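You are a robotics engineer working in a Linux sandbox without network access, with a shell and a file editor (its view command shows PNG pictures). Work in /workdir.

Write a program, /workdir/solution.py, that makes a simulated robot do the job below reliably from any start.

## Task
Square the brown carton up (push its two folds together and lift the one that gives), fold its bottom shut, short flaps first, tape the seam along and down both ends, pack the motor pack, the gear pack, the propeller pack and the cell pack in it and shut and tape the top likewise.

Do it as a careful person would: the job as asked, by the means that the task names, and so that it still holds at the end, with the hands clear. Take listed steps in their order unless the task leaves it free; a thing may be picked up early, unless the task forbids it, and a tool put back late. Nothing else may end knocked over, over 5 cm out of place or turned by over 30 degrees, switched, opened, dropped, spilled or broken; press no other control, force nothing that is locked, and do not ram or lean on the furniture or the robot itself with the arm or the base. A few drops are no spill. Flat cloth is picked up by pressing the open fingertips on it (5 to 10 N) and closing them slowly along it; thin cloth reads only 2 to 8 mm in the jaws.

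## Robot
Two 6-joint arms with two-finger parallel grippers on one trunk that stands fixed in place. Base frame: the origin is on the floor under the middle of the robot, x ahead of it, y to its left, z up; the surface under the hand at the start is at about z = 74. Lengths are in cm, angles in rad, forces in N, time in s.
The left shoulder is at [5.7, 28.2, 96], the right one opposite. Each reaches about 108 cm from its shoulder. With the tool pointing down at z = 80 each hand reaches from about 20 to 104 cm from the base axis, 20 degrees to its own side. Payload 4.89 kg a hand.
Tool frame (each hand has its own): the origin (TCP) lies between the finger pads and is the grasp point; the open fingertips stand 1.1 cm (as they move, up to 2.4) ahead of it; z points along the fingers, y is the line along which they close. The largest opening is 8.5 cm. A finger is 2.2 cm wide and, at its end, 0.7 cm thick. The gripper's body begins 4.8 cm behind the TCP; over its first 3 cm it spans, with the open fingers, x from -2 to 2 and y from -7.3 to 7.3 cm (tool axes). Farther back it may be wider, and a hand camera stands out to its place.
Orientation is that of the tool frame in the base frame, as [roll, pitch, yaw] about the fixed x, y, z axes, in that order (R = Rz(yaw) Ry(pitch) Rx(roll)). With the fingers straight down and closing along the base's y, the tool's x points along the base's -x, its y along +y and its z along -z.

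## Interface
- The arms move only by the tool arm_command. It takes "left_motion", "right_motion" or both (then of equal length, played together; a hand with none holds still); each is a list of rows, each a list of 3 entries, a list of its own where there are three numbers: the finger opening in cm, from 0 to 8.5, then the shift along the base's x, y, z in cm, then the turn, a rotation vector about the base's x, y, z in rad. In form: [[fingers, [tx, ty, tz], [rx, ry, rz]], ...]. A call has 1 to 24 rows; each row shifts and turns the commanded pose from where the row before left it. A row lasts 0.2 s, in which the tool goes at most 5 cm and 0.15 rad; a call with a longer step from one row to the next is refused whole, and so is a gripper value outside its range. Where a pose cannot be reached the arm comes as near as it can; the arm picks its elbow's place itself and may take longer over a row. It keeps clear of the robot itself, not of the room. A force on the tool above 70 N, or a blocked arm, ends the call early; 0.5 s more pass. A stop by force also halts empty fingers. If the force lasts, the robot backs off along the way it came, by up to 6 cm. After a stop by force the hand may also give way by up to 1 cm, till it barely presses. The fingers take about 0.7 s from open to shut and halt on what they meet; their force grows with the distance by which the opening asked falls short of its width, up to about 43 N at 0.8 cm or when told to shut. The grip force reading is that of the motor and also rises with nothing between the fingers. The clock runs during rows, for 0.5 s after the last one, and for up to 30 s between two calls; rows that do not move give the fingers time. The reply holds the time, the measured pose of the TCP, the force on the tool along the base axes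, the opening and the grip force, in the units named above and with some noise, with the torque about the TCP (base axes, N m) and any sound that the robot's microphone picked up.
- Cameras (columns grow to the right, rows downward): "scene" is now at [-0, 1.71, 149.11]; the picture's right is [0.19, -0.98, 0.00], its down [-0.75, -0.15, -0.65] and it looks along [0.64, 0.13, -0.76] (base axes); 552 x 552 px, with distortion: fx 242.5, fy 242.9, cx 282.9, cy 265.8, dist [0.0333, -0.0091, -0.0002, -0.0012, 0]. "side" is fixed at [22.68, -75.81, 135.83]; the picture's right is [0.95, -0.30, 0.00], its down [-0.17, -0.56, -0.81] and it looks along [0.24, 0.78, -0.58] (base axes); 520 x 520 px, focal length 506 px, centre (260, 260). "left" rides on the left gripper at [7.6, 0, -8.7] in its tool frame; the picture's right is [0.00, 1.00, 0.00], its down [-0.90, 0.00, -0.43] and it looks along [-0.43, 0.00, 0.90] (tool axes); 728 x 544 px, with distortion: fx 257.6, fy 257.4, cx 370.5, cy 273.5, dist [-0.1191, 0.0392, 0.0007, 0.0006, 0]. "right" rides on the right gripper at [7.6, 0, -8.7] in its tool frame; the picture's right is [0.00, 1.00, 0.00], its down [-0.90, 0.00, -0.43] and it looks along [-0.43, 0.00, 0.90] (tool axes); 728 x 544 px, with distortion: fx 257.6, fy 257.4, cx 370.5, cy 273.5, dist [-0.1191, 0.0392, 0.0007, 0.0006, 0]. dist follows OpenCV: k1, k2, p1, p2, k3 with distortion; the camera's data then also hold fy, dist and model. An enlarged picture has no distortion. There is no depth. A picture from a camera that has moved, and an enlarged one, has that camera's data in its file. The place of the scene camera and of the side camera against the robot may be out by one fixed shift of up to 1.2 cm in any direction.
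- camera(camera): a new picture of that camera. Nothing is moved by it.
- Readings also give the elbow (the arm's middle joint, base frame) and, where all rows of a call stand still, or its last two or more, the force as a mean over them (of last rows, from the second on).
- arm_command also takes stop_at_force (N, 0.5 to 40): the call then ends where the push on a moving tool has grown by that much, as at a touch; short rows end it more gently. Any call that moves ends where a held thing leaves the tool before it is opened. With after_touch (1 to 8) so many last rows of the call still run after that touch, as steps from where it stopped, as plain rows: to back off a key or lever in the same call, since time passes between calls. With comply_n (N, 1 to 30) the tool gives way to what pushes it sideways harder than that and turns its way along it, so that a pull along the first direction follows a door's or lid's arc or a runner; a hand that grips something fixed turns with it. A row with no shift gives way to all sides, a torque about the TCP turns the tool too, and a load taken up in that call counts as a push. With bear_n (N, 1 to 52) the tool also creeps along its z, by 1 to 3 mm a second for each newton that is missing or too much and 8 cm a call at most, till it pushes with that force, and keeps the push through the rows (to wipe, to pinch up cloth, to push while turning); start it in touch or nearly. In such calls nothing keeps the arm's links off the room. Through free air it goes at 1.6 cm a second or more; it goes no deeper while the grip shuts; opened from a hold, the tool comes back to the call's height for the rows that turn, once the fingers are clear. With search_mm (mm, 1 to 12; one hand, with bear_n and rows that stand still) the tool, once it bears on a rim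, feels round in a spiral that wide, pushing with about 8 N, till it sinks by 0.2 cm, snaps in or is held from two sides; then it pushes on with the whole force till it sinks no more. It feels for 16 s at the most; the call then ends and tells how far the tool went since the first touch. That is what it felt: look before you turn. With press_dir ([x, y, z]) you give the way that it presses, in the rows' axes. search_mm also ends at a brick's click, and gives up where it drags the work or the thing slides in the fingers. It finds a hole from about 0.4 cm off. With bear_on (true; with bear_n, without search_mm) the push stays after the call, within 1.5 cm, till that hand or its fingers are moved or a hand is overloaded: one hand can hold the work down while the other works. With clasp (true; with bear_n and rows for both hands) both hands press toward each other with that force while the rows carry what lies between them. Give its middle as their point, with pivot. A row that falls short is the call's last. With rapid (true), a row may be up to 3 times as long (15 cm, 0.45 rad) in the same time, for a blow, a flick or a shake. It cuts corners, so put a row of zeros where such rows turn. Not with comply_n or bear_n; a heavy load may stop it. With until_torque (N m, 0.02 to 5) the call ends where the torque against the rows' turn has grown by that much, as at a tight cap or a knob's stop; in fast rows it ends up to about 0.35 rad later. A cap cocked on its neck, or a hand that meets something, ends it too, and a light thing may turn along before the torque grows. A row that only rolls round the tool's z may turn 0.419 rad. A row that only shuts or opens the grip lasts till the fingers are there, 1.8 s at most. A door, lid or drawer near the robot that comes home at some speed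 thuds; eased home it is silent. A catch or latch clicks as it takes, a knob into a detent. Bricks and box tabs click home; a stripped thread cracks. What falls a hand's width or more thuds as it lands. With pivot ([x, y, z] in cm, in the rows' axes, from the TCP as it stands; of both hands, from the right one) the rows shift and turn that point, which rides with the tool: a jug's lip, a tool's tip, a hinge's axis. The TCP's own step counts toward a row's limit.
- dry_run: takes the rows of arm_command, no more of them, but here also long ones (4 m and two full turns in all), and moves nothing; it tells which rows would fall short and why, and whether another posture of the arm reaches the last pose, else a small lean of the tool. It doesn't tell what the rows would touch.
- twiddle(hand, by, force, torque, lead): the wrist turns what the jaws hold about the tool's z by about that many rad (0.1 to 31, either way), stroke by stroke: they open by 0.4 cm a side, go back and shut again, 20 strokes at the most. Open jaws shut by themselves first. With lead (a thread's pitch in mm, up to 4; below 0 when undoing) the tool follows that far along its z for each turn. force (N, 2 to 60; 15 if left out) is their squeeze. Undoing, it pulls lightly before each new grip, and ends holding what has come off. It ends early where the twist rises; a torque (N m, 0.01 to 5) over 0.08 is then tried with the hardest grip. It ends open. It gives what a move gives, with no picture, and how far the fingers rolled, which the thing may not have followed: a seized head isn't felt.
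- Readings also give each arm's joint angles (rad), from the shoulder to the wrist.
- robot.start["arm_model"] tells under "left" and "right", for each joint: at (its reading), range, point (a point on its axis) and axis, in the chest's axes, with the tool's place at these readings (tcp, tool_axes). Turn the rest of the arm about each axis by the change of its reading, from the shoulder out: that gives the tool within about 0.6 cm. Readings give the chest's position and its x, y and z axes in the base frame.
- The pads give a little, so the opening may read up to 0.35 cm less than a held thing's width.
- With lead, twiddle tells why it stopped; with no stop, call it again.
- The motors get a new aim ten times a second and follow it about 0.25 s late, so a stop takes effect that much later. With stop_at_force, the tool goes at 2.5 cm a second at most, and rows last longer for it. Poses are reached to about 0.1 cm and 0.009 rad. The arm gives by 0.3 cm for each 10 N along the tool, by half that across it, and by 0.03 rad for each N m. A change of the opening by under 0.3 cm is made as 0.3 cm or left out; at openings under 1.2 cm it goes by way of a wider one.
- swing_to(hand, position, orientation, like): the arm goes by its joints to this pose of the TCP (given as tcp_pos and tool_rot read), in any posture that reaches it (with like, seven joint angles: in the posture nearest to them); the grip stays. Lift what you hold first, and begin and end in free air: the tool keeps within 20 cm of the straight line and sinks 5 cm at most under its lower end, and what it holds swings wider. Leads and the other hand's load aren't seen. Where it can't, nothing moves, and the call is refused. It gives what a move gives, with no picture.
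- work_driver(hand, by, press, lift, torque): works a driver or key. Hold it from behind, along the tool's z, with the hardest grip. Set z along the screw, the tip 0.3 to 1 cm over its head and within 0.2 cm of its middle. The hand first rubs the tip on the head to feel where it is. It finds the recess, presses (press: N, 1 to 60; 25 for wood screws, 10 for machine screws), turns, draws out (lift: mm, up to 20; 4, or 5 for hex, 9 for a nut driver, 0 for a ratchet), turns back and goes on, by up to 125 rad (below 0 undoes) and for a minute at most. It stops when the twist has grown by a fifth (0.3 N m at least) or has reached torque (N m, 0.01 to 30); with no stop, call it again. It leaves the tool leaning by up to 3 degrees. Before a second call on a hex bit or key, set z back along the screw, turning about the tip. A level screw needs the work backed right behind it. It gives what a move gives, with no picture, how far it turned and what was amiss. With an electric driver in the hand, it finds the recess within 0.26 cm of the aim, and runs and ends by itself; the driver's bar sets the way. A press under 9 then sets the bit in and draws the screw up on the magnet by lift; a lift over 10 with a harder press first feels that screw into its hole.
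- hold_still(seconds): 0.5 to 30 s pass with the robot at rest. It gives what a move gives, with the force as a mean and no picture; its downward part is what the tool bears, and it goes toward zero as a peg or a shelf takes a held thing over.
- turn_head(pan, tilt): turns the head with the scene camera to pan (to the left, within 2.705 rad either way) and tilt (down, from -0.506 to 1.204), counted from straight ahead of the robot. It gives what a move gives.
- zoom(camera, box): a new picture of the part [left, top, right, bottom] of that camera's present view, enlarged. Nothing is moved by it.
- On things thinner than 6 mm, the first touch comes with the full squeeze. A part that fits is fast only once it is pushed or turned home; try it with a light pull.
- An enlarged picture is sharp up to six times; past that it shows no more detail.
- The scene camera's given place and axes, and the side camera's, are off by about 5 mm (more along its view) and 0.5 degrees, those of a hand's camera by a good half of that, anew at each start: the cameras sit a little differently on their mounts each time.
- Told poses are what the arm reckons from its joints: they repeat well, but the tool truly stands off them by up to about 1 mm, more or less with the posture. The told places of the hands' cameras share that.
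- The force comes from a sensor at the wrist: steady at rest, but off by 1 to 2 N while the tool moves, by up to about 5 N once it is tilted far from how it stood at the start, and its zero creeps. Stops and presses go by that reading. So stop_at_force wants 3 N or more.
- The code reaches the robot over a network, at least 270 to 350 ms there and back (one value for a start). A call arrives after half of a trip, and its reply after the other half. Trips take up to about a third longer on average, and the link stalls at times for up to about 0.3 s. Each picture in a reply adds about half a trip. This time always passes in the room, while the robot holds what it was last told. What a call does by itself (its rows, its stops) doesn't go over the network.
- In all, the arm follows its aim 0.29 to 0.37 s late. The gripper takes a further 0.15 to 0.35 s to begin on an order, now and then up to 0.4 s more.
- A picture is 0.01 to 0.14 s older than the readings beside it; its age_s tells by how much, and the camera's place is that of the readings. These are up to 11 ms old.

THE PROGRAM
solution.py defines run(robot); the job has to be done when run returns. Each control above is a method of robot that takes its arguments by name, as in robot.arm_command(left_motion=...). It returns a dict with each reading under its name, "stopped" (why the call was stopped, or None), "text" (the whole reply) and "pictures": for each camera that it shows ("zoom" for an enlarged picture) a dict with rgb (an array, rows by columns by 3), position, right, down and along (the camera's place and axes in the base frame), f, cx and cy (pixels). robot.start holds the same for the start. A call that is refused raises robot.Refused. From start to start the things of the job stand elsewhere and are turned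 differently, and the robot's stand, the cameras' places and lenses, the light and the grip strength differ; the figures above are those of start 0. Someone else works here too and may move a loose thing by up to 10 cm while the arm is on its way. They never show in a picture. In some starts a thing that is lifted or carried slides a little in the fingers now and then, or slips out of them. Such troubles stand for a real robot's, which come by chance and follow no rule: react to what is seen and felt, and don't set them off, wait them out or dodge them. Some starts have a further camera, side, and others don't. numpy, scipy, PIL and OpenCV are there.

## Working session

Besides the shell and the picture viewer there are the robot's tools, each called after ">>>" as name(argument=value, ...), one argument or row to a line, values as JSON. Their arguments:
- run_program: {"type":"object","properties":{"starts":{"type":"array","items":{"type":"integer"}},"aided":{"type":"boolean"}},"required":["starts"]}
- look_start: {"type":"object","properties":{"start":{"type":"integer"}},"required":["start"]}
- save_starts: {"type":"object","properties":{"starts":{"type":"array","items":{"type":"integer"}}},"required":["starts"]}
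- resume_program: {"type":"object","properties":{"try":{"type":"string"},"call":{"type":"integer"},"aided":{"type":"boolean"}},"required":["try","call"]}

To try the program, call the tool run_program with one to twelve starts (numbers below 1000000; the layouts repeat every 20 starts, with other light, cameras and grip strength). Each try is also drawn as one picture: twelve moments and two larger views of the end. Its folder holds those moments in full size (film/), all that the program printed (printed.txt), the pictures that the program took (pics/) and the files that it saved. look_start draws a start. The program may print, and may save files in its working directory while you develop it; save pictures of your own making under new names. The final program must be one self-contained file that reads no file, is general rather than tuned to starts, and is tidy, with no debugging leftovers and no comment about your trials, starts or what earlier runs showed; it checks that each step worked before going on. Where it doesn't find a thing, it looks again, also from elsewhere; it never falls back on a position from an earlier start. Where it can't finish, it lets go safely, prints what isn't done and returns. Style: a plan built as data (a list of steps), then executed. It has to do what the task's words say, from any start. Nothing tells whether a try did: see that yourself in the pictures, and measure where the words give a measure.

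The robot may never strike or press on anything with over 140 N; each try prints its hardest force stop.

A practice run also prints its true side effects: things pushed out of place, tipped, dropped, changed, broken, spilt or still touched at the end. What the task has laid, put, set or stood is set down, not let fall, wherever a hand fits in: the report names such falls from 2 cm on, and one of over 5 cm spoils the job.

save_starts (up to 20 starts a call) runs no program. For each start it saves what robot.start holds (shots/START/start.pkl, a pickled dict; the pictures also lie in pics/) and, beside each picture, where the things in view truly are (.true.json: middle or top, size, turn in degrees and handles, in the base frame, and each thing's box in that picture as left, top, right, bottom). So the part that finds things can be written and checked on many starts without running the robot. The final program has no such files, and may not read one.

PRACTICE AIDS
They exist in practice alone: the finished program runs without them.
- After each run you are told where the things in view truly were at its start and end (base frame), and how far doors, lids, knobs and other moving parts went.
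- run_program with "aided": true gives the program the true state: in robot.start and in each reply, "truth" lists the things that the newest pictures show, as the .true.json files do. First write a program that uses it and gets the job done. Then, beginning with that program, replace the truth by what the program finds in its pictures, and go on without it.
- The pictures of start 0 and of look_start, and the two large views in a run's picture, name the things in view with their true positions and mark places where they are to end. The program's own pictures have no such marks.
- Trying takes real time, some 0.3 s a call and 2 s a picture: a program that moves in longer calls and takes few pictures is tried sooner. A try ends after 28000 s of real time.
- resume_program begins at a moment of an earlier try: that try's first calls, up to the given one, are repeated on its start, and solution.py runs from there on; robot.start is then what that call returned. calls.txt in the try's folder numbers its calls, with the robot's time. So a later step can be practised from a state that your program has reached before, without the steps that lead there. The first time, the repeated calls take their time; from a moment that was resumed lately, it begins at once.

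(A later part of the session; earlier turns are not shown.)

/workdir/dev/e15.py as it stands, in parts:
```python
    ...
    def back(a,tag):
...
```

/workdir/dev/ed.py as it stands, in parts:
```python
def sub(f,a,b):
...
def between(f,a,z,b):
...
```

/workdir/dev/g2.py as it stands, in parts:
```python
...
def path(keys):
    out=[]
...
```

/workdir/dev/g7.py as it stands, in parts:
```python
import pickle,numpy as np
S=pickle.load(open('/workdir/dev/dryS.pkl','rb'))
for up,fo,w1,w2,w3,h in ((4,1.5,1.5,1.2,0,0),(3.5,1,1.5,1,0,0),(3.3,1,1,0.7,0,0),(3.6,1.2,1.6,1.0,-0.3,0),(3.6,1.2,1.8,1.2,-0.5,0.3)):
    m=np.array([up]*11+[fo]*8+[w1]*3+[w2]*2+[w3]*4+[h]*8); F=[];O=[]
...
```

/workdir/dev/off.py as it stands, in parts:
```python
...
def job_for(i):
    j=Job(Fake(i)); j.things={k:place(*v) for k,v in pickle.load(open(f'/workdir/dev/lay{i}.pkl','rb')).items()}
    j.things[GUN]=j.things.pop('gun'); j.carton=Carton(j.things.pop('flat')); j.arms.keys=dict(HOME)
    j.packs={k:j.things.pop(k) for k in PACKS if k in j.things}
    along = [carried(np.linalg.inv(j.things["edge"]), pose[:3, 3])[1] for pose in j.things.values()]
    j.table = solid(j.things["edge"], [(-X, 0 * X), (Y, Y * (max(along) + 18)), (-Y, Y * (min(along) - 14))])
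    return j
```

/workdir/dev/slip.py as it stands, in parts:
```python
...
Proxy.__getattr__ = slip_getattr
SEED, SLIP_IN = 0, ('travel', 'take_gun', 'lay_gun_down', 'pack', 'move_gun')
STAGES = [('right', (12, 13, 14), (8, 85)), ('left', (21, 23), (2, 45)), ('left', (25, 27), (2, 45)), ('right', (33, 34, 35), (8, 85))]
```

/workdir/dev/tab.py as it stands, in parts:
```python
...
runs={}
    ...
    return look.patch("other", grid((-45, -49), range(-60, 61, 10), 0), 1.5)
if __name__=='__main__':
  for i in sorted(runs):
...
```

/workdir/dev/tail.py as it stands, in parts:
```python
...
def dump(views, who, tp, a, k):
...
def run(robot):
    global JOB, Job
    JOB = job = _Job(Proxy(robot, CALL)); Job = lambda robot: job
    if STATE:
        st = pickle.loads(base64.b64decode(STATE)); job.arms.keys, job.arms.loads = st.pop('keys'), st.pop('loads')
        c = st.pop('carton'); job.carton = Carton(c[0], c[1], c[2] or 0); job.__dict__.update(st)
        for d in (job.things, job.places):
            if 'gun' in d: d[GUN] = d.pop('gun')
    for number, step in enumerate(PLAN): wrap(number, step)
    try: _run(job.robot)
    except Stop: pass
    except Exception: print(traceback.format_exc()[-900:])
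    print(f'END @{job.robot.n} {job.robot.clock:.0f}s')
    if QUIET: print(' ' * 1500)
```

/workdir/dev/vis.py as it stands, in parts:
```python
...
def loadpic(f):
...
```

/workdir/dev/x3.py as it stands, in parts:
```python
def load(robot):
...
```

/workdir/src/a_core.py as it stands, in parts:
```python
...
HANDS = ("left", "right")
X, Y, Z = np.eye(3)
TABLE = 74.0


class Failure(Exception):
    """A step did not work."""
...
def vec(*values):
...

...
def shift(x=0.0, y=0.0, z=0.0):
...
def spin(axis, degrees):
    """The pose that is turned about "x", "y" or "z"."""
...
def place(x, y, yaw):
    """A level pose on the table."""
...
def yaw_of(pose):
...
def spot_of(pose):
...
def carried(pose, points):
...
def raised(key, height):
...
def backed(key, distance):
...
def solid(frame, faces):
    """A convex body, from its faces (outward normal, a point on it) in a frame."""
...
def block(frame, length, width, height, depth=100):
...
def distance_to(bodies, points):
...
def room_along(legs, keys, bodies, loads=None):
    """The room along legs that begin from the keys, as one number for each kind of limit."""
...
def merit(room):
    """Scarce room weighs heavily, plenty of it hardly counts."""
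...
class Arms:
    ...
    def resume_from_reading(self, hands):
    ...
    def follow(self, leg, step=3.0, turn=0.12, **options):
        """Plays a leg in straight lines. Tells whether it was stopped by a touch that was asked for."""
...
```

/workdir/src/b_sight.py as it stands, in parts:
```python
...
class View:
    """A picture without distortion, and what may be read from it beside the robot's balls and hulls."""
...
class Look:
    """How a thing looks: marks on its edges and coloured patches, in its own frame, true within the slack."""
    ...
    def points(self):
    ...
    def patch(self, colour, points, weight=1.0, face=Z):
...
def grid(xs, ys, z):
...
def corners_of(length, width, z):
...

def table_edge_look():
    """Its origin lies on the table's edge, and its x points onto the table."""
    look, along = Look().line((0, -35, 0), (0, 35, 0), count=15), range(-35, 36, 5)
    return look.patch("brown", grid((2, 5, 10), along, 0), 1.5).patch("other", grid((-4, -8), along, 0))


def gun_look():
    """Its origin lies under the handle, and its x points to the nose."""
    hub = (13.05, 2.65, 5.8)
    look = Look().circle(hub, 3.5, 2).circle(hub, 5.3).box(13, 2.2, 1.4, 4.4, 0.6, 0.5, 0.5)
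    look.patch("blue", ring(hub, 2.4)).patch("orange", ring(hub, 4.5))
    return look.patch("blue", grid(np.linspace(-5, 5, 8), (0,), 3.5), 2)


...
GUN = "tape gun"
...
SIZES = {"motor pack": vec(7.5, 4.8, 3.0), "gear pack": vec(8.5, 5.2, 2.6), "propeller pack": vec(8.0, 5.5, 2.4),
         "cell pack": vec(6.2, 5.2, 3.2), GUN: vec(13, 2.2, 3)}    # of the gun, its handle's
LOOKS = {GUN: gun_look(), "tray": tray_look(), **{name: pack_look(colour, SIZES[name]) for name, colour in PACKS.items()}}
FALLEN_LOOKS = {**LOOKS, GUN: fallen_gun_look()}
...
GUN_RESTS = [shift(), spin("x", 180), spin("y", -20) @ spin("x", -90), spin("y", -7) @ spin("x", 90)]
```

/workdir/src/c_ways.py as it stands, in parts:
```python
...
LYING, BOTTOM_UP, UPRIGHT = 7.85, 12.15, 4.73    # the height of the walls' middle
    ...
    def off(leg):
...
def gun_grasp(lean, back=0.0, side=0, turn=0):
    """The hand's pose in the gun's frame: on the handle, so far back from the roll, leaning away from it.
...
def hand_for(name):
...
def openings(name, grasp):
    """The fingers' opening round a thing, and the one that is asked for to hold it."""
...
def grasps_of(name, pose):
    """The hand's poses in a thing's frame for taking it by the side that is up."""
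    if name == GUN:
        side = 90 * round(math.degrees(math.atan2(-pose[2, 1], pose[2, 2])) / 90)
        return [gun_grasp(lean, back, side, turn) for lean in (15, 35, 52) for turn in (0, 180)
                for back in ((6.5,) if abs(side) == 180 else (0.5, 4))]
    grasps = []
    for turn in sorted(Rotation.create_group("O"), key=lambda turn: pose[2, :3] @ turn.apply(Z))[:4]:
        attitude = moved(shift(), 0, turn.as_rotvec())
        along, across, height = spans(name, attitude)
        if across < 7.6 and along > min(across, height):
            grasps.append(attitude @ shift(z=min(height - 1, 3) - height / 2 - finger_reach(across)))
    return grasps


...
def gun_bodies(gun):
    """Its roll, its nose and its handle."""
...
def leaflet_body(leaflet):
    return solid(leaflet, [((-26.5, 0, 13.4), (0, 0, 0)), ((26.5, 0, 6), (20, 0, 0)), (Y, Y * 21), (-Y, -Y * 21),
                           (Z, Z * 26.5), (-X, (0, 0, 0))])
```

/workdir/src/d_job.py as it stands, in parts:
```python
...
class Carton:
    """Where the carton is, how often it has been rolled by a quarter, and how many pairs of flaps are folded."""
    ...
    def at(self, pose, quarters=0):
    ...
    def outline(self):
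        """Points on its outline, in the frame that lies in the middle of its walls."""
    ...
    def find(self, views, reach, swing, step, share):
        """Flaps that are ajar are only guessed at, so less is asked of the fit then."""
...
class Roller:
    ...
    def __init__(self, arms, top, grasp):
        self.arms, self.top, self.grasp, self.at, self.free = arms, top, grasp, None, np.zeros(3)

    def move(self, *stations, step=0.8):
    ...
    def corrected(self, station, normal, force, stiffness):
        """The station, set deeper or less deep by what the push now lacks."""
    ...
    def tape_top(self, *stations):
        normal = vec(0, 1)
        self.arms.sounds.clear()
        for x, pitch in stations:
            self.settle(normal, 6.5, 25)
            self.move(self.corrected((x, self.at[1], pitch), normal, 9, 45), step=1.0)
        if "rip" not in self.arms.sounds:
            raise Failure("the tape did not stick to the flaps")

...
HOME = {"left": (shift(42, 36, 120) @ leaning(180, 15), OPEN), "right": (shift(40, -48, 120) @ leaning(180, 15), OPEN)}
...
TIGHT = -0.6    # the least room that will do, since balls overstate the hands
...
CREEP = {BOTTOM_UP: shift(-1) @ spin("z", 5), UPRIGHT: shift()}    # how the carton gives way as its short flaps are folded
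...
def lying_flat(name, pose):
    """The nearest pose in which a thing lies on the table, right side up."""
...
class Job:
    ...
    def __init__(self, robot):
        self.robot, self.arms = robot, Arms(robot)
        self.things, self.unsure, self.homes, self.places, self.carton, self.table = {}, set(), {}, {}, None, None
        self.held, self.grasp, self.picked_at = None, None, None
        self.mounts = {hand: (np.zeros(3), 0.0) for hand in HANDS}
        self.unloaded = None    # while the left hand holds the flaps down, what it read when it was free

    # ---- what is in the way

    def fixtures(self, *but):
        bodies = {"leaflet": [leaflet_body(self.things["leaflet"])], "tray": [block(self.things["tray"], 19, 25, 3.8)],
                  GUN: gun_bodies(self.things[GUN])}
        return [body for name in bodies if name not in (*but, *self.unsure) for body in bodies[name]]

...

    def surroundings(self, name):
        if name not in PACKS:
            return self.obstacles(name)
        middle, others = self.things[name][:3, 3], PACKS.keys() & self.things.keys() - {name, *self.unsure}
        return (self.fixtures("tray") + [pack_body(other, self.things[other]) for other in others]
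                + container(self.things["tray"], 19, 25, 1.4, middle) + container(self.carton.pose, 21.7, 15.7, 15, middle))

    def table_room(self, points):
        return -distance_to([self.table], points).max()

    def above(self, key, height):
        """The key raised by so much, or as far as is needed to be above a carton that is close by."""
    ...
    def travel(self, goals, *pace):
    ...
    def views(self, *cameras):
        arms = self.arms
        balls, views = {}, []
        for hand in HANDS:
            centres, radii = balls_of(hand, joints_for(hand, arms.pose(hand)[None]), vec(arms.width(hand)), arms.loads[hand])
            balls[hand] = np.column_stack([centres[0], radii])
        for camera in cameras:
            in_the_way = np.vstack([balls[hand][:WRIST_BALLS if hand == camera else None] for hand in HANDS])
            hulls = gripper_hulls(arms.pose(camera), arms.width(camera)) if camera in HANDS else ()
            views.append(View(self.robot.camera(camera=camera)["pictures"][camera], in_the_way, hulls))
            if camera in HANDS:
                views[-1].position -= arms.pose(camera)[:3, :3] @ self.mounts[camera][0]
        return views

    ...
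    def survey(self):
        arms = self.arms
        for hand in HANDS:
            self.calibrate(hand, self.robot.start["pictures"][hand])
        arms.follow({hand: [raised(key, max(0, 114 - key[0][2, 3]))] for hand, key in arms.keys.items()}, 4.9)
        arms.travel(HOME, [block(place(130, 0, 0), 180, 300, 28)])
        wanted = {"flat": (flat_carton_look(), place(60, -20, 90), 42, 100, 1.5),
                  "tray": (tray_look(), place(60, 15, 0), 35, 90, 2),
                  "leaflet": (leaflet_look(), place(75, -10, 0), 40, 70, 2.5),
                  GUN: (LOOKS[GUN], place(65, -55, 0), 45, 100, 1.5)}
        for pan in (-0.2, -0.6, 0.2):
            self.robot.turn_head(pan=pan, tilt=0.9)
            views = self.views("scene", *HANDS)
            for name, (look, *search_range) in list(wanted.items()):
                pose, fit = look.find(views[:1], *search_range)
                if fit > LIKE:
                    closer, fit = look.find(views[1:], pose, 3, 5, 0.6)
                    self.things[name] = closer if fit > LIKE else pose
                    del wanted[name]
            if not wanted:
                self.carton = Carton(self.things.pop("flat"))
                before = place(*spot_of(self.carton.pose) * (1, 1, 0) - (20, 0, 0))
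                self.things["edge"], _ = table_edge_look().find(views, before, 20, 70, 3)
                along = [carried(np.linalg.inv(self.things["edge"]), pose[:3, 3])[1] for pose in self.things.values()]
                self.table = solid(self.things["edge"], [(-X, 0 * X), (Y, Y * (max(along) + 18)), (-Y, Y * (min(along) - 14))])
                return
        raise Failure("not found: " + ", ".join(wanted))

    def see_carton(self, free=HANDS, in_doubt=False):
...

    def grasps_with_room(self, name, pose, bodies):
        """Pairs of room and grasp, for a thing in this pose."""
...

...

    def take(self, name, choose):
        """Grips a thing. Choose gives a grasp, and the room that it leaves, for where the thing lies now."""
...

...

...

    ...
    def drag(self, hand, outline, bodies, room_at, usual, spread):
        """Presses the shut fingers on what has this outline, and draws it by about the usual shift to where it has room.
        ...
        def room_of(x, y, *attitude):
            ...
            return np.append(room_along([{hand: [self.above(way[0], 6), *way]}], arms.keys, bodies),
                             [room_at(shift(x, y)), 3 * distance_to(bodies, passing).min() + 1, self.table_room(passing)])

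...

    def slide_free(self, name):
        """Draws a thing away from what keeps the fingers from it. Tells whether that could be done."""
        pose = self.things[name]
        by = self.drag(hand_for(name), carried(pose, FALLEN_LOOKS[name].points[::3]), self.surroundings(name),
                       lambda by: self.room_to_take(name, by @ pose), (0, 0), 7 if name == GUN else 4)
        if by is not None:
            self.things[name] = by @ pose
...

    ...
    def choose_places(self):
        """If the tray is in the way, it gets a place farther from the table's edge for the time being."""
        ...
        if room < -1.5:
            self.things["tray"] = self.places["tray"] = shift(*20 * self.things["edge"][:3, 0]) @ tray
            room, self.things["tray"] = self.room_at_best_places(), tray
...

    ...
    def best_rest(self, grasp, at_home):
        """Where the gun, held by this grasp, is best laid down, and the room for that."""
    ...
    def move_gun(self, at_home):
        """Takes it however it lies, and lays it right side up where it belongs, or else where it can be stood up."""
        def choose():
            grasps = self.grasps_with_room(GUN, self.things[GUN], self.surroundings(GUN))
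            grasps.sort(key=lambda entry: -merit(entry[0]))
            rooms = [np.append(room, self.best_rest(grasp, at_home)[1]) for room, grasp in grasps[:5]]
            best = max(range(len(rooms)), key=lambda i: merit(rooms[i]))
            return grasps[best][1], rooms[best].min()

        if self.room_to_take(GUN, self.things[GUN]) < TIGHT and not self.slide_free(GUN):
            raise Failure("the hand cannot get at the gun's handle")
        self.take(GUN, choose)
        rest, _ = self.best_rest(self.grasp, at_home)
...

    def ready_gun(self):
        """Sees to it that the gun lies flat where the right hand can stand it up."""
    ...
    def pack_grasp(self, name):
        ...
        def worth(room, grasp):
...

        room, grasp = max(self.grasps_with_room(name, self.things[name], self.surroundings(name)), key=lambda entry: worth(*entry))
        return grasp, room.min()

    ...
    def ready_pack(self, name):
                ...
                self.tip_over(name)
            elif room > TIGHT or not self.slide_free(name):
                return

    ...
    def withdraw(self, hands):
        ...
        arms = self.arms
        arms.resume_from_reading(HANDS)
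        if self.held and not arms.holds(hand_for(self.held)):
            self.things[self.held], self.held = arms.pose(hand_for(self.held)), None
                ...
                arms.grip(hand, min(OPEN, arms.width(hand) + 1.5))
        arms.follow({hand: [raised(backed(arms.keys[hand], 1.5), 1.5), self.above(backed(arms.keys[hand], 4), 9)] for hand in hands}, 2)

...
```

```bash
cd /workdir && cat dev/ed.py && cat > /tmp/e.py <<'E'
exec(open('/workdir/dev/ed.py').read())
between('b','def table_edge_look','def gun_look','''def table_look():
    """Its x points to its back."""
    look, along = Look().outline(corners_of(*TABLE_SIZE, 0), count=15), range(-60, 61, 10)
    look.patch("brown", grid((-38, -30), along, 0) + grid(range(-30, 31, 10), (68,), 0), 3)
    return look.patch("other", grid((-45, -49), along, 0), 1.5)


''')
sub('a','TABLE = 74.0\n','TABLE, TABLE_SIZE = 74.0, (81, 142)\n')
sub('b','GUN: vec(13, 2.2, 3)}','GUN: vec(13, 2.2, 3.4)}')
between('c','    if name == GUN:\n        side = 90','    grasps = []','''    if name == GUN:
        up = {side: (pose @ spin("x", side))[2, 2] for side in (0, 90, 180, -90)}
        return [gun_grasp(lean, back, side, turn) for side in up if up[side] > 0.6 * max(up.values())
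                for lean in (-5, 12, 32, 52) for turn in (0, 180) for back in ((6.5,) if side == 180 else (0.5, 4))]
''')
sub('c','''                           (Z, Z * 26.5), (-X, (0, 0, 0))])
''','''                           (Z, Z * 26.5), (-X, (0, 0, 0))])


def wall_bodies(table):
    """Walls may stand right behind the table and at its right end."""
    return [solid(table, [(-X, X * TABLE_SIZE[0] / 2)]), solid(table, [(Y, -Y * TABLE_SIZE[1] / 2)])]


BODIES = {"table": wall_bodies, "leaflet": lambda pose: [leaflet_body(pose)], GUN: gun_bodies,
          "tray": lambda pose: [block(pose, 19, 25, 3.8)]}
''')
sub('d','''self.things, self.unsure, self.homes, self.places, self.carton, self.table = {}, set(), {}, {}, None, None''','''self.things, self.unsure, self.homes, self.places, self.carton = {}, set(), {}, {}, None''')
between('d','        bodies = {"leaflet": [leaflet_body','    def surroundings','''        return [body for name in BODIES if name in self.things and name not in (*but, *self.unsure)
                for body in BODIES[name](self.things[name])]

    def obstacles(self, *but):
        return self.fixtures(*but) + ([self.carton.body()] if self.carton else [])

''')
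sub('d','-distance_to([self.table], points).max()','-distance_to([block(self.things["table"], *TABLE_SIZE, 100)], points).max()')
sub('d','''                  GUN: (LOOKS[GUN], place(65, -55, 0), 45, 100, 1.5)}''','''                  "table": (table_look(), place(75, -15, 0), 39, 60, 3),
                  GUN: (LOOKS[GUN], place(65, -55, 0), 45, 100, 1.5)}''')
between('d','                before = place(*spot_of(self.carton.pose)','                return\n        raise Failure("not found','')
sub('d','self.things["edge"][:3, 0]','self.things["table"][:3, 0]')
between('d','    def grasps_with_room','    def take(self','''    def grasps_with_room(self, name, pose, grasps):
        """Pairs of room and grasp, for a thing in this pose."""
        bodies = self.surroundings(name) + (gun_bodies(pose)[:2] if name == GUN else [])
        keys = [((pose @ grasp, openings(name, grasp)[0]), grasp) for grasp in grasps]
        return [(room_along([{hand_for(name): [key, backed(key, 5), self.above(backed(key, 5), 5)]}], self.arms.keys, bodies), grasp)
                for key, grasp in keys]

''')
sub('d','''[room_at(shift(x, y)), 3 * distance_to(bodies, passing).min() + 1, self.table_room(passing)])''','''[room_at(shift(x, y)), 3 * distance_to(bodies, passing).min() + 1, self.table_room(passing[-len(outline):])])''')
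between('d','    def slide_free','        if by is not None:','''    def slide_free(self, name, grasps):
        """Draws a thing to where one of the grasps has room. Tells whether that could be done."""
        def room_at(by):
            return max(room.min() for room, _ in self.grasps_with_room(name, by @ pose, grasps))

        pose = self.things[name]
        by = self.drag(hand_for(name), carried(pose, FALLEN_LOOKS[name].points[::3]), self.surroundings(name),
                       room_at, (0, 0), 11 if name == GUN else 4)
''')
between('d','        def choose():\n            grasps = self.grasps_with_room(GUN','        self.take(GUN, choose)','''        def choose():
            room, grasp = max(self.grasps_with_room(GUN, self.things[GUN], grasps), key=lambda entry: merit(entry[0]))
            return grasp, room.min()

        if self.unloaded is None:
            self.travel({"left": HOME["left"]})
        grasps = [grasp for grasp in grasps_of(GUN, self.things[GUN]) if self.best_rest(grasp, at_home)[1] > 0]
        if not grasps or choose()[1] < TIGHT and not self.slide_free(GUN, grasps):
            raise Failure("the hand cannot get at the gun's handle")
''')
sub('d','''        room, grasp = max(self.grasps_with_room(name, self.things[name], self.surroundings(name)), key=lambda entry: worth(*entry))
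''','''        pose = self.things[name]
        room, grasp = max(self.grasps_with_room(name, pose, grasps_of(name, pose)), key=lambda entry: worth(*entry))
''')
sub('d','elif room > TIGHT or not self.slide_free(name):','elif room > TIGHT or not self.slide_free(name, grasps_of(name, self.things[name])):')
between('d','        arms = self.arms\n        arms.resume_from_reading(HANDS)\n        if self.held and','        arms.resume_from_reading(HANDS)\n        if self.held and','''        def way_out(hand):
            key = arms.keys[hand]
            ways = [[raised(backed(key, back / 3), 1.5), self.above(backed(key, back), up)] for back, up in ((4, 9), (0, 9), (0, 1.5))]
            return max(ways, key=lambda way: min(0, room_along([{hand: way[1:]}], arms.keys, self.obstacles()).min()))

        arms = self.arms
''')
sub('d','''        arms.follow({hand: [raised(backed(arms.keys[hand], 1.5), 1.5), self.above(backed(arms.keys[hand], 4), 9)] for hand in hands}, 2)''','''        arms.follow({hand: way_out(hand) for hand in hands}, 2)''')
E
python3 /tmp/e.py
python3 - <<'E'
exec(open('/workdir/dev/tab.py').read().split("if __name__")[0])
T={}
for i in sorted(runs):
    v=View(loadpic(runs[i])); pose,fit=table_look().find([v],place(75,-15,0),39,60,3); T[i]=tuple(spot_of(pose)); print(i,spot_of(pose).round(0),round(fit,2),end='; ')
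    f=f'/workdir/dev/lay{i}.pkl'; d=pickle.load(open(f,'rb')); d['table']=T[i]; pickle.dump(d,open(f,'wb'))
E
```

```text
def sub(f,a,b):
    f='/workdir/'+(f if '/' in f else 'src/'+{'a':'a_core','b':'b_sight','c':'c_ways','d':'d_job','e':'e_plan'}[f]+'.py')
    s=open(f).read(); assert s.count(a)==1,(f,a,s.count(a)); open(f,'w').write(s.replace(a,b))
def between(f,a,z,b):
    f='/workdir/'+(f if '/' in f else 'src/'+{'a':'a_core','b':'b_sight','c':'c_ways','d':'d_job','e':'e_plan'}[f]+'.py')
    s=open(f).read(); assert s.count(a)==1,(f,a,s.count(a)); i=s.index(a); j=len(s) if z is None else s.index(z,i+1); open(f,'w').write(s[:i]+b+s[j:])
0 [ 64. -16.   0.] 0.44; 1 [ 74. -14.   0.] 0.48; 2 [99. -9. 46.] 0.52; 3 [ 72. -17.   0.] 0.52; 4 [ 73. -12.   0.] 0.42; 5 [ 74. -28.   0.] 0.49; 6 [ 79. -31.   0.] 0.42; 7 [ 64. -28.  -0.] 0.43; 8 [ 73. -24.  -1.] 0.48; 9 [ 66. -26.  -0.] 0.51; 10 [ 77. -21.  -0.] 0.51; 11 [ 73. -32.   0.] 0.47; 12 [ 73. -34.   0.] 0.52; 13 [ 69. -23.   1.] 0.48; 14 [ 72. -26.   0.] 0.51; 15 [ 72. -28.   0.] 0.46; 16 [ 73. -12.   1.] 0.49; 17 [ 73. -26.   0.] 0.52; 18 [ 64. -32.  -0.] 0.43; 19 [ 73. -12.   0.] 0.53; 
```

```bash
cd /workdir && cat dev/build.py && cat dev/l2.py
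```

```text
"""build.py final | dev [run=DIR] [first=N] [last=N] [v=N] [snaps=1,2] [extra=file]"""
import sys,glob
src=''.join(open(f).read() for f in sorted(glob.glob('/workdir/src/*.py')))
if sys.argv[1]=='dev':
    o=dict(a.split('=') for a in sys.argv[2:]); first=int(o.get('first',0)); call,state=0,''
    if first:
        f=glob.glob(f"/workdir/runs/{o['run']}*/**/state{first}.txt",recursive=True)[0]; call,state=open(f).read().split(); print('resume',f.split('/')[3],call)
    sn=o.get('snaps','')
    src+=open('/workdir/dev/tail.py').read()+f"\nQUIET={o.get('quiet',1)}\nCHEAT={o.get('cheat',0)}\nFIRST,LAST,CALL,VERBOSE,SNAPS,STATE={first},{o.get('last',99)},{call},{o.get('v',1)},{'range(2,99)' if sn=='all' else '['+sn+']'},{state!r}\n"
    if 'extra' in o: src+=open('/workdir/dev/'+o['extra']).read()
open('/workdir/solution.py','w').write(src); compile(src,'solution.py','exec')
exec(open('/workdir/dev/off.py').read())
_s=search
def search(f,*a,**k):
    s,m=_s(f,*a,**k)
    if m<1 and len(s)>5: print('   ',s.round(),f(*s).round(1)[f(*s)<1.5],np.nonzero(f(*s)<1.5)[0])
    return s,m
for i in map(int,sys.argv[1:]):
    j=job_for(i); t=time.time(); R=[]; f=j.room_at_best_places; j.room_at_best_places=lambda: (R.append(f()),R[-1])[1]
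    try: j.choose_places()
    except Failure as e: print(e)
    o=f'{i} rooms {np.round(R,1)} '+' '.join(str(spot_of(p).round().astype(int)) for p in j.places.values())
    if 'tray' in j.places: j.packs={k:j.places['tray']@np.linalg.inv(j.things['tray'])@p for k,p in j.packs.items()}; j.things['tray']=j.places['tray']
    for w,c in (('bottom',(1,0)),('top',(3,2))):
        j.carton=Carton(j.places[w],*c); g,r=j.taping_grasp(); o+=f' gun {np.degrees(np.arcsin(g[0,2])):.0f} {r:.1f}'
    for k,p in j.packs.items(): j.things[k]=p@shift(z=0.4+SIZES[k][2]/2)
    o+=' packs '+' '.join(f'{r:.1f}/{spans(k,g)[1]:.1f}' for k in j.packs for g,r in [j.pack_grasp(k)])
    print(o,f'{time.time()-t:.0f}s',flush=True)
```

```bash
cd /workdir && python3 - <<'E'
exec(open('/workdir/dev/ed.py').read())
between('dev/off.py','    along = [carried','    return j','    j.things.pop("edge")\n')
sub('dev/build.py',"""    sn=o.get('snaps','')""","""    import pickle
    table=pickle.load(open(f"/workdir/dev/lay{int(f.split('/')[3].split('start')[1])%20}.pkl",'rb'))['table'] if first else None
    sn=o.get('snaps','')""")
sub('dev/build.py','''\\nQUIET=''','''\\nTABLE_SPOT={table and tuple(map(float,table))}\\nQUIET=''')
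sub('dev/tail.py',"""        for d in (job.things, job.places):""","""        job.things.setdefault('table', place(*TABLE_SPOT))
        for d in (job.things, job.places):""")
E
cat > dev/mcgun.py <<'E'
exec(open('/workdir/dev/off.py').read())
import os
class Got(Exception): pass
def one(i,N=25):
    j=job_for(i); f=f'/tmp/places{i}.pkl'
    if os.path.exists(f): j.places=pickle.load(open(f,'rb'))
    else: j.choose_places(); pickle.dump(j.places,open(f,'wb'))
    if 'tray' in j.places: j.things['tray']=j.places['tray']
    j.carton=Carton(j.places['bottom']@CREEP[BOTTOM_UP],1,2); home=j.homes[GUN]=j.things[GUN]; rng=np.random.default_rng(i)
    cache={}; br=j.best_rest
    def best_rest(g,h):
        k=(g.round(2).tobytes(),h)
        if k not in cache: cache[k]=br(g,h)
        return cache[k]
    j.best_rest=best_rest
    def trav(goals,*a):
        if 'right' in goals: raise Got('drag')
    j.travel=trav
    def take(n,c): raise Got('take')
    j.take=take
    res=[]; look=FALLEN_LOOKS[GUN]; mid=look.points.mean(0)
    while len(res)<N:
        r=rng.choice(4,p=[.35,.15,.4,.1]); s=rng.uniform()**1.5; a=carried(home,mid); b=carried(j.carton.pose,vec(18,0,0))
        xy=(a+(b-a)*s)[:2]+rng.normal(0,8,2); yaw=yaw_of(home)+s*50+rng.normal(0,25+50*s)
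        p=place(*xy,yaw)@shift(z=0.2-((look.points-mid)@GUN_RESTS[r][2,:3]).min())@GUN_RESTS[r]@shift(*-mid)
        if r==0: p=lying_flat(GUN,p)
        pts=carried(p,look.points)
        if distance_to([b for k in ('leaflet','tray','table') for b in BODIES[k](j.things[k])]+[j.carton.body()],pts).min()<0.3 or j.table_room(carried(p,mid)[None])<2: continue
        j.things[GUN]=p
        try: j.ready_gun(); o='ok'
        except Got as g: o=str(g)
        except Failure as e: o='FAIL'
        res.append(o)
        if o=='FAIL': print('   ',i,r,carried(p,mid)[:2].round(0),round(yaw),'carton',spot_of(j.carton.pose).round(0),'usable',sum(best_rest(g,False)[1]>0 for g in grasps_of(GUN,p)))
    print(i,{o:res.count(o) for o in set(res)},flush=True)
for i in map(int,sys.argv[1:]): one(i)
E
(time python3 dev/mcgun.py 0 1 3 > /tmp/o1.txt) 2>&1 | grep real & python3 dev/mcgun.py 4 7 9 > /tmp/o2.txt; wait; cat /tmp/o1.txt /tmp/o2.txt
```

```text
real	3m23.470s
0 {'take': 17, 'ok': 4, 'drag': 4}
1 {'take': 14, 'ok': 11}
3 {'take': 16, 'ok': 8, 'drag': 1}
4 {'take': 21, 'ok': 2, 'drag': 2}
7 {'take': 12, 'ok': 7, 'drag': 6}
9 {'take': 17, 'ok': 8}
```

```bash
cd /workdir && python3 dev/build.py dev run=070_start21 first=28 last=29
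```

```text
resume 070_start21 409
```

>>> resume_program(
  try="070_start21",
  call=409,
  aided=true,
)

```text
start 21: the program ran to its end; ended at 1215 s after 22 calls; force stops 0; side effects: none; picture: runs/071_start21/film.png
truly, at the start (base frame, cm): brown carton middle [46.0, 1.7, 74.2], turned -75.0 degrees; motor pack middle [46.2, 23.9, 75.9], turned 111.0 degrees; brown carton inside top [42.2, 0.7, 81.8], turned -75.0 degrees; gear pack middle [54.6, 27.1, 75.7], turned 111.0 degrees; propeller pack middle [41.9, 35.1, 75.6], turned 111.0 degrees; cell pack middle [50.3, 38.3, 76.0], turned 111.0 degrees; packing tray middle [48.3, 31.1, 74.7], turned 21.0 degrees; brown carton back top flap middle [57.9, -10.7, 75.1], turned to 0.0 degrees (shut 90.0, open 0.0); brown carton back wall middle [49.8, -12.8, 75.1], turned to 178.0 degrees (shut 90.0, open 0.0); brown carton right top flap middle [58.3, -13.7, 74.4], turned to -0.0 degrees (shut 90.0, open 0.0); brown carton right wall middle [50.6, -15.7, 74.4], turned to 2.0 degrees (shut 90.0, open 0.0); brown carton front top flap middle [54.1, 3.8, 74.2], turned to 0.0 degrees (shut 90.0, open 0.0); brown carton back bottom flap middle [41.7, -14.9, 75.1], turned to 0.0 degrees (shut 90.0, open 0.0); brown carton left top flap middle [53.0, 6.6, 74.8], turned to 0.0 degrees (shut 90.0, open 0.0); carton leaflet middle [82.0, -6.5, 87.3], turned -73.0 degrees; brown carton right bottom flap middle [42.8, -17.7, 74.4], turned to -0.0 degrees (shut 90.0, open 0.0)
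truly, at the end (base frame, cm): brown carton middle [57.6, -21.1, 78.7], turned -122.0 degrees; motor pack middle [53.0, -13.5, 76.2], turned 60.0 degrees; brown carton inside top [51.1, -17.0, 74.8], turned -122.0 degrees; gear pack middle [48.6, -21.4, 76.0], turned 59.0 degrees; propeller pack middle [53.4, -13.0, 78.9], turned -122.0 degrees; cell pack middle [48.5, -21.4, 78.9], turned 59.0 degrees; blue tape gun middle [62.5, -50.1, 76.9], turned 78.0 degrees; brown carton right top flap middle [45.3, -26.4, 86.7], turned to 0.0 degrees (shut 90.0, open 0.0); brown carton front top flap middle [57.6, -21.0, 87.1], turned to 1.4 degrees (shut 90.0, open 0.0); brown carton right wall middle [45.3, -26.3, 78.7], turned to 87.7 degrees (shut 90.0, open 0.0); brown carton right bottom flap middle [47.2, -23.0, 74.6], turned to 89.8 degrees (shut 90.0, open 0.0); brown carton front bottom flap middle [54.4, -19.1, 74.2], turned to 90.1 degrees (shut 90.0, open 0.0)
truly, parts that move: brown carton back top flap turns from 90 (shut) to 0 (open) degrees: 0 at the start, 0 to 8 on the way, 1.1 at the end; brown carton back wall turns from 90 (shut) to 0 (open) degrees: 178 at the start, 45 to 178 on the way, 92.3 at the end; brown carton right top flap turns from 90 (shut) to 0 (open) degrees: -0 at the start, -0 to -0 on the way, 0 at the end; brown carton right wall turns from 90 (shut) to 0 (open) degrees: 2 at the start, 2 to 135 on the way, 87.7 at the end; brown carton front top flap turns from 90 (shut) to 0 (open) degrees: 0 at the start, 0 to 2.4 on the way, 1.4 at the end; brown carton back bottom flap turns from 90 (shut) to 0 (open) degrees: 0 at the start, -14 to 90.3 on the way, 90.1 at the end; brown carton left top flap turns from 90 (shut) to 0 (open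) degrees: 0 at the start, 0 to 0 on the way, -0 at the end; brown carton right bottom flap turns from 90 (shut) to 0 (open) degrees: -0 at the start, -0 to 91.9 on the way, 89.8 at the end
#28 have the tape gun at hand for the top @409 1138s
  411 fallen tape gun views 1 reach 14 [47.0 -62.1 77.6] up [0.4 -0.9 -0.1] fit 0.42
  416 fallen tape gun views 2 reach 4 [47.1 -62.1 77.4] up [0.4 -0.9 -0.0] fit 0.34 err [0.2 -0.0 0.1] -1 tilt 92/90
  416 search_for tape gun [47.5 -59.8 -5.5] fit 0.08 err [0.9 -0.1 -2.0] -9 tilt 0/90
  search taping_grasp [  9.  -2. -14.] room -9.6 at 3
  419 see_thing tape gun [47.0 -62.2 2.1] fit 0.21 err [0.2 -0.1 0.1] -1 tilt 92/90
  428 1210s set_down:tape gun r13 l[-1.0 -0.4 -1.2] R[-1.4 0.6 -1.4]w3.40 STOP row 10 (right hand): the force on the tool change
  431 see_thing tape gun [62.5 -59.7 78.0] fit 0.46 err [0.3 -0.1 0.0] 0 tilt 0/0
END @431 1214s
```

```bash
cd /workdir && python3 dev/build.py dev run=070_start23 first=13 last=14 v=2
```

```text
resume 070_start23 77
```

>>> resume_program(
  try="070_start23",
  call=77,
  aided=true,
)

```text
start 23: the program ran to its end; ended at 292 s after 43 calls; force stops 0; side effects: kit gun is still touched; picture: runs/072_start23/film.png
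truly, at the start (base frame, cm): brown carton middle [50.4, -13.5, 74.2], turned -82.0 degrees; motor pack middle [58.8, 16.2, 75.9], turned -164.0 degrees; brown carton inside top [46.5, -14.1, 81.8], turned -82.0 degrees; gear pack middle [56.3, 24.9, 75.7], turned -164.0 degrees; propeller pack middle [47.3, 12.9, 75.6], turned -164.0 degrees; cell pack middle [44.8, 21.6, 76.0], turned -164.0 degrees; brown carton back wall middle [52.6, -28.4, 75.1], turned to 178.0 degrees (shut 90.0, open 0.0); brown carton back bottom flap middle [44.4, -29.6, 75.1], turned to 0.0 degrees (shut 90.0, open 0.0); brown carton back top flap middle [60.9, -27.1, 75.1], turned to 0.0 degrees (shut 90.0, open 0.0); packing tray middle [51.8, 18.9, 74.7], turned 106.0 degrees; brown carton left wall middle [50.0, -10.5, 74.8], turned to 2.0 degrees (shut 90.0, open 0.0); brown carton front bottom flap middle [42.2, -14.8, 74.2], turned to 0.0 degrees (shut 90.0, open 0.0); brown carton left bottom flap middle [42.1, -11.7, 74.8], turned to 0.0 degrees (shut 90.0, open 0.0); brown carton front top flap middle [58.7, -12.3, 74.2], turned to 0.0 degrees (shut 90.0, open 0.0); brown carton left top flap middle [57.9, -9.4, 74.8], turned to 0.0 degrees (shut 90.0, open 0.0); blue tape gun middle [54.3, -52.8, 76.9], turned 15.0 degrees
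truly, at the end (base frame, cm): brown carton middle [45.0, -16.2, 86.1], turned -121.0 degrees; motor pack middle [58.8, 16.2, 75.9], turned -164.0 degrees; brown carton inside top [51.5, -20.2, 90.1], turned -121.0 degrees; gear pack middle [56.3, 24.9, 75.7], turned -164.0 degrees; propeller pack middle [47.3, 12.9, 75.6], turned -164.0 degrees; cell pack middle [44.8, 21.6, 76.0], turned -164.0 degrees; blue tape gun middle [41.7, -37.7, 109.2], turned 57.0 degrees; brown carton front bottom flap middle [48.2, -18.2, 90.7], turned to 90.3 degrees (shut 90.0, open 0.0); brown carton right bottom flap middle [47.9, -26.4, 90.3], turned to 90.0 degrees (shut 90.0, open 0.0); brown carton left bottom flap middle [54.8, -14.5, 90.3], turned to 90.0 degrees (shut 90.0, open 0.0); brown carton back bottom flap middle [54.5, -22.8, 90.7], turned to 90.3 degrees (shut 90.0, open 0.0); brown carton right wall middle [45.8, -29.6, 86.1], turned to 87.5 degrees (shut 90.0, open 0.0); brown carton left wall middle [56.9, -11.4, 86.1], turned to 87.5 degrees (shut 90.0, open 0.0); brown carton back wall middle [57.8, -24.7, 86.1], turned to 92.5 degrees (shut 90.0, open 0.0); brown carton front top flap middle [45.1, -16.3, 77.8], turned to 2.0 degrees (shut 90.0, open 0.0); brown carton right top flap middle [45.8, -29.6, 78.2], turned to -0.0 degrees (shut 90.0, open 0.0)
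truly, parts that move: brown carton back wall turns from 90 (shut) to 0 (open) degrees: 178 at the start, 45 to 178 on the way, 92.5 at the end; brown carton back bottom flap turns from 90 (shut) to 0 (open) degrees: 0 at the start, -14 to 90.3 on the way, 90.3 at the end; brown carton back top flap turns from 90 (shut) to 0 (open) degrees: 0 at the start, 0 to 9.5 on the way, 1.8 at the end; brown carton left wall turns from 90 (shut) to 0 (open) degrees: 2 at the start, 2 to 135 on the way, 87.5 at the end; brown carton front bottom flap turns from 90 (shut) to 0 (open) degrees: 0 at the start, 0 to 90.3 on the way, 90.3 at the end; brown carton left bottom flap turns from 90 (shut) to 0 (open) degrees: 0 at the start, 0 to 90 on the way, 90 at the end; brown carton front top flap turns from 90 (shut) to 0 (open) degrees: 0 at the start, 0 to 2.1 on the way, 2 at the end; brown carton left top flap turns from 90 (shut) to 0 (open) degrees: 0 at the start, 0 to 0 on the way, 0 at the end
0.3 -0.9 7.7] R[-0.4 -1.0 0.2]w2.21 [-9.8   0.87 47.  ] heard: rip
  110 274s press:395 r1 L[0.1 -0.7 11.2]w6.08 r[-0.9 -1.0 0.4]
  111 275s press:395 r1 L[-0.1 0.0 12.9]w6.11 r[-1.1 -0.6 0.1]
  112 279s move:1198 r14 l[0.4 -0.6 13.1] R[-1.1 0.1 -4.1]w2.21 [-13.28  -1.2   35.  ]
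  113 280s move:1198 r2 l[0.2 -1.2 12.9] R[-7.0 -0.2 -3.2]w2.21 [-12.18  -1.2   35.  ] heard: rip
  114 282s move:1198 r2 l[0.4 -1.9 13.0] R[-5.3 0.8 -2.3]w2.21 [-12.17  -2.73  35.  ] heard: rip
  115 283s move:1198 r2 l[1.2 -1.5 13.0] R[-7.2 -0.8 -2.2]w2.21 [-12.1   -4.27  35.  ] heard: rip
  116 284s move:1198 r2 l[1.0 -1.7 13.2] R[-6.2 0.0 -1.8]w2.21 [-12.1  -5.8  35. ]
  117 286s move:1198 r4 l[0.6 -1.3 12.5] R[-3.9 -1.0 -6.1]w2.21 [-12.1  -5.8  43. ]
  118 288s move:1198 r3 l[0.6 -0.8 12.9] R[-2.9 -0.2 -4.9]w2.21 [-12.34  -5.8   49.  ] heard: snap
  119 290s move:1198 r7 l[0.5 -0.8 13.1] R[0.2 -0.6 -5.0]w2.21 [-16.1   4.   55. ]
  120 292s tape:1900 r5 L[-0.6 -1.5 0.8]w6.05 r[0.2 -0.2 -4.7]
END @120 292s
```

```bash
cd /workdir && cut -c1-140 runs/072_start23/printed.txt | sed -n 14,42p
```

```text
  90 238s move:1198 r3 l[-1.7 -0.1 11.9] R[3.7 -1.3 -4.6]w2.21 [10.73 -0.6  95.  ] heard: rip
  91 241s move:1198 r7 l[-0.5 0.5 12.3] R[0.2 -0.3 -5.3]w2.21 [10.   1.7 90. ]
  92 242s press:395 r1 L[-0.8 -0.1 9.8]w7.20 r[0.0 -0.2 -5.1]
  93 244s move:1198 r1 l[-0.8 0.2 9.8] R[0.0 -0.6 -5.0]w2.21 [10.    1.42 90.  ]
  94 245s move:1198 r1 l[-0.6 -0.2 9.3] R[0.3 -0.9 -0.2]w2.21 [10.    1.15 90.  ] heard: rip
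  95 246s move:1198 r1 l[-0.9 -0.1 9.2] R[1.0 -0.3 2.8]w2.21 [10.    1.07 90.  ]
  96 247s move:1198 r2 l[-0.6 -0.7 9.3] R[1.1 -0.0 4.3]w2.21 [ 9.2   1.04 89.  ]
  97 249s move:1198 r3 l[-0.5 -0.2 9.3] R[0.8 -1.6 2.5]w2.21 [ 7.6   1.04 87.  ] heard: rip
  98 250s move:1198 r2 l[-0.3 -0.9 9.1] R[0.9 0.0 6.9]w2.21 [ 6.  1. 86.] heard: rip
  99 252s hold_flaps:1875 r7 L[-1.7 -1.2 0.3]w6.08 r[-0.4 0.4 -2.4] STOP row 3 (left hand): the held thing left the tool; 
  100 254s hold_flaps:1875 r5 L[-0.8 -0.9 1.1]w6.08 r[-0.7 0.1 -3.7]
  101 256s hold_flaps:1877 r2 L[-1.0 -1.2 5.4]w6.08 r[-0.1 -0.3 -4.2]
  102 257s press:395 r1 L[-0.8 -1.0 7.9]w6.08 r[-0.4 -0.4 -3.8]
  103 258s move:1198 r1 l[-0.7 -2.0 7.4] R[1.1 0.6 13.2]w2.21 [ 6.    0.77 86.  ]
  104 260s move:1198 r5 l[-0.2 -1.3 7.9] R[0.8 -0.2 4.6]w2.21 [ 4.    0.97 79.  ]
  105 262s move:1198 r5 l[-0.3 -1.9 7.7] R[0.3 0.2 3.5]w2.21 [ 2.    0.98 73.  ]
  106 264s move:1198 r5 l[-0.0 -1.2 7.6] R[0.7 -0.7 3.1]w2.21 [-1.    0.96 70.  ]
  107 266s move:1198 r5 l[-0.2 -1.3 7.9] R[0.6 0.5 3.2]w2.21 [-4.    0.93 67.  ] heard: snap, rip
  108 269s move:1198 r7 l[-0.2 -1.2 7.8] R[-0.3 -0.5 2.3]w2.21 [-7.    0.91 57.  ] heard: rip, rip
  109 271s move:1198 r7 l[-0.3 -0.9 7.7] R[-0.4 -1.0 0.2]w2.21 [-9.8   0.87 47.  ] heard: rip
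  110 274s press:395 r1 L[0.1 -0.7 11.2]w6.08 r[-0.9 -1.0 0.4]
  111 275s press:395 r1 L[-0.1 0.0 12.9]w6.11 r[-1.1 -0.6 0.1]
  112 279s move:1198 r14 l[0.4 -0.6 13.1] R[-1.1 0.1 -4.1]w2.21 [-13.28  -1.2   35.  ]
  113 280s move:1198 r2 l[0.2 -1.2 12.9] R[-7.0 -0.2 -3.2]w2.21 [-12.18  -1.2   35.  ] heard: rip
  114 282s move:1198 r2 l[0.4 -1.9 13.0] R[-5.3 0.8 -2.3]w2.21 [-12.17  -2.73  35.  ] heard: rip
  115 283s move:1198 r2 l[1.2 -1.5 13.0] R[-7.2 -0.8 -2.2]w2.21 [-12.1   -4.27  35.  ] heard: rip
  116 284s move:1198 r2 l[1.0 -1.7 13.2] R[-6.2 0.0 -1.8]w2.21 [-12.1  -5.8  35. ]
  117 286s move:1198 r4 l[0.6 -1.3 12.5] R[-3.9 -1.0 -6.1]w2.21 [-12.1  -5.8  43. ]
  118 288s move:1198 r3 l[0.6 -0.8 12.9] R[-2.9 -0.2 -4.9]w2.21 [-12.34  -5.8   49.  ] heard: snap
```

```bash
cd /workdir && cat > /tmp/e.py <<'E'
exec(open('/workdir/dev/ed.py').read())
sub('d','''        self.arms, self.top, self.grasp, self.at, self.free = arms, top, grasp, None, np.zeros(3)
''','''        self.arms, self.top, self.grasp = arms, top, grasp
        self.at, self.free, self.parted = None, np.zeros(3), False
''')
sub('d','''            self.move(self.corrected((x, self.at[1], pitch), normal, 9, 45), step=1.0)
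''','''            self.move(self.corrected((x, self.at[1], pitch), normal, 9, 45), step=1.0)
        self.parted |= "snap" in self.arms.sounds
''')
sub('d','''        self.unloaded = None

    def check_tape''','''        self.unloaded = None
        if roller.parted:
            raise Failure("the strip has parted on the seam")

    def check_tape''')
E
grep -q "self.parted" src/d_job.py || python3 /tmp/e.py; grep -n "parted" src/d_job.py; python3 dev/build.py dev run=069_start22 first=37
```

```text
64:        self.at, self.free, self.parted = None, np.zeros(3), False
117:        self.parted |= "snap" in self.arms.sounds
772:        if roller.parted:
773:            raise Failure("the strip has parted on the seam")
resume 069_start22 443
```

>>> resume_program(
  try="069_start22",
  call=443,
  aided=true,
)

```text
start 22: the program ran to its end; ended at 1128 s after 27 calls; force stops 0; side effects: none; picture: runs/073_start22/film.png
truly, at the start (base frame, cm): brown carton middle [75.4, -16.2, 74.2], turned -12.0 degrees; motor pack middle [63.2, 15.7, 75.9], turned -77.0 degrees; brown carton inside top [74.5, -20.1, 81.8], turned -12.0 degrees; gear pack middle [54.5, 13.6, 75.7], turned -77.0 degrees; propeller pack middle [66.0, 4.0, 75.6], turned -77.0 degrees; cell pack middle [57.2, 2.0, 76.0], turned -77.0 degrees; brown carton left bottom flap middle [70.7, -23.4, 74.8], turned to 0.0 degrees (shut 90.0, open 0.0); packing tray middle [60.2, 8.8, 74.7], turned -167.0 degrees; brown carton front bottom flap middle [73.6, -24.4, 74.2], turned to 0.0 degrees (shut 90.0, open 0.0); brown carton left wall middle [72.4, -15.6, 74.8], turned to 2.0 degrees (shut 90.0, open 0.0); brown carton back bottom flap middle [88.3, -27.6, 75.1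], turned to 0.0 degrees (shut 90.0, open 0.0); brown carton left top flap middle [74.1, -7.8, 74.8], turned to 0.0 degrees (shut 90.0, open 0.0); brown carton front top flap middle [77.1, -8.0, 74.2], turned to 0.0 degrees (shut 90.0, open 0.0); brown carton back wall middle [90.0, -19.4, 75.1], turned to 178.0 degrees (shut 90.0, open 0.0); brown carton back top flap middle [91.8, -11.2, 75.1], turned to 0.0 degrees (shut 90.0, open 0.0)
truly, at the end (base frame, cm): motor pack middle [89.2, -17.5, 76.2], turned -154.0 degrees; brown carton inside top [85.5, -19.1, 74.8], turned -154.0 degrees; gear pack middle [80.8, -21.4, 76.0], turned -153.0 degrees; propeller pack middle [89.0, -17.4, 78.9], turned -153.0 degrees; cell pack middle [80.8, -21.4, 78.9], turned -153.0 degrees
truly, parts that move: brown carton left bottom flap turns from 90 (shut) to 0 (open) degrees: 0 at the start, 0 to 90 on the way, 89.7 at the end; brown carton front bottom flap turns from 90 (shut) to 0 (open) degrees: 0 at the start, 0 to 90.3 on the way, 90 at the end; brown carton left wall turns from 90 (shut) to 0 (open) degrees: 2 at the start, 2 to 135 on the way, 87.6 at the end; brown carton back bottom flap turns from 90 (shut) to 0 (open) degrees: 0 at the start, -13 to 90.3 on the way, 90 at the end; brown carton left top flap turns from 90 (shut) to 0 (open) degrees: 0 at the start, 0 to 95.8 on the way, 89.9 at the end; brown carton front top flap turns from 90 (shut) to 0 (open) degrees: 0 at the start, -15.4 to 90.3 on the way, 90.2 at the end; brown carton back wall turns from 90 (shut) to 0 (open) degrees: 178 at the start, 45 to 178 on the way, 92.4 at the end; brown carton back top flap turns from 90 (shut) to 0 (open) degrees: 0 at the start, 0 to 90.3 on the way, 90.3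 at the end
was moved @443 1058s
  445 carton 3,4 moved [0.2 0.1 2.7] fit 0.40 err [0.2 0.1 1.7] bbf=90 btf=90 bw=92 fbf=90 ftf=90 lbf=90 ltf=90 lw=88 rtf=90 rw=88
  search drag [ 38. -22. 184.   8.] room 11.1 at 5
  448 1068s drag:1533 r24 l[0.7 0.4 0.6] R[-0.2 -1.3 1.1]w0.00 STOP row 9 (right hand): the force on the tool changed
  456 carton 3,4 moved [-0.3 0.8 -22.0] fit 0.32 err [0.2 0.1 0.7] bbf=90 btf=90 bw=92 fbf=90 ftf=90 lbf=90 ltf=90 lw=88 rtf=90 rw=88
  459 carton 3,4 moved [-0.8 1.0 -21.5] fit 0.26 err [-0.2 0.1 1.1] bbf=90 btf=90 bw=92 fbf=90 ftf=90 lbf=90 ltf=90 lw=88 rtf=90 rw=88
  459 carton 3,4 moved [-0.7 1.0 -21.4] fit 0.26 err [-0.2 0.1 1.3] bbf=90 btf=90 bw=92 fbf=90 ftf=90 lbf=90 ltf=90 lw=88 rtf=90 rw=88
  search drag [-14. -14. 179.   4.] room 5.0 at 5
  462 1107s drag:1533 r12 L[-0.3 0.5 1.1]w0.00 r[-0.7 -2.2 -0.1] STOP row 12 (left hand): the force on the tool changed
  469 slide_tray tray [59.8 8.8 21.7] fit 0.51
#38 take the hands clear @469 1122s
Done.
END @470 1127s
```

```bash
cd /workdir && rm -rf backup/src_073 && cp -r src backup/src_073 && sed -i 's/^SEED, SLIP_IN = 0,/SEED, SLIP_IN = 1,/' dev/slip.py && python3 dev/build.py dev extra=slip.py
```

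```text
(no output)
```

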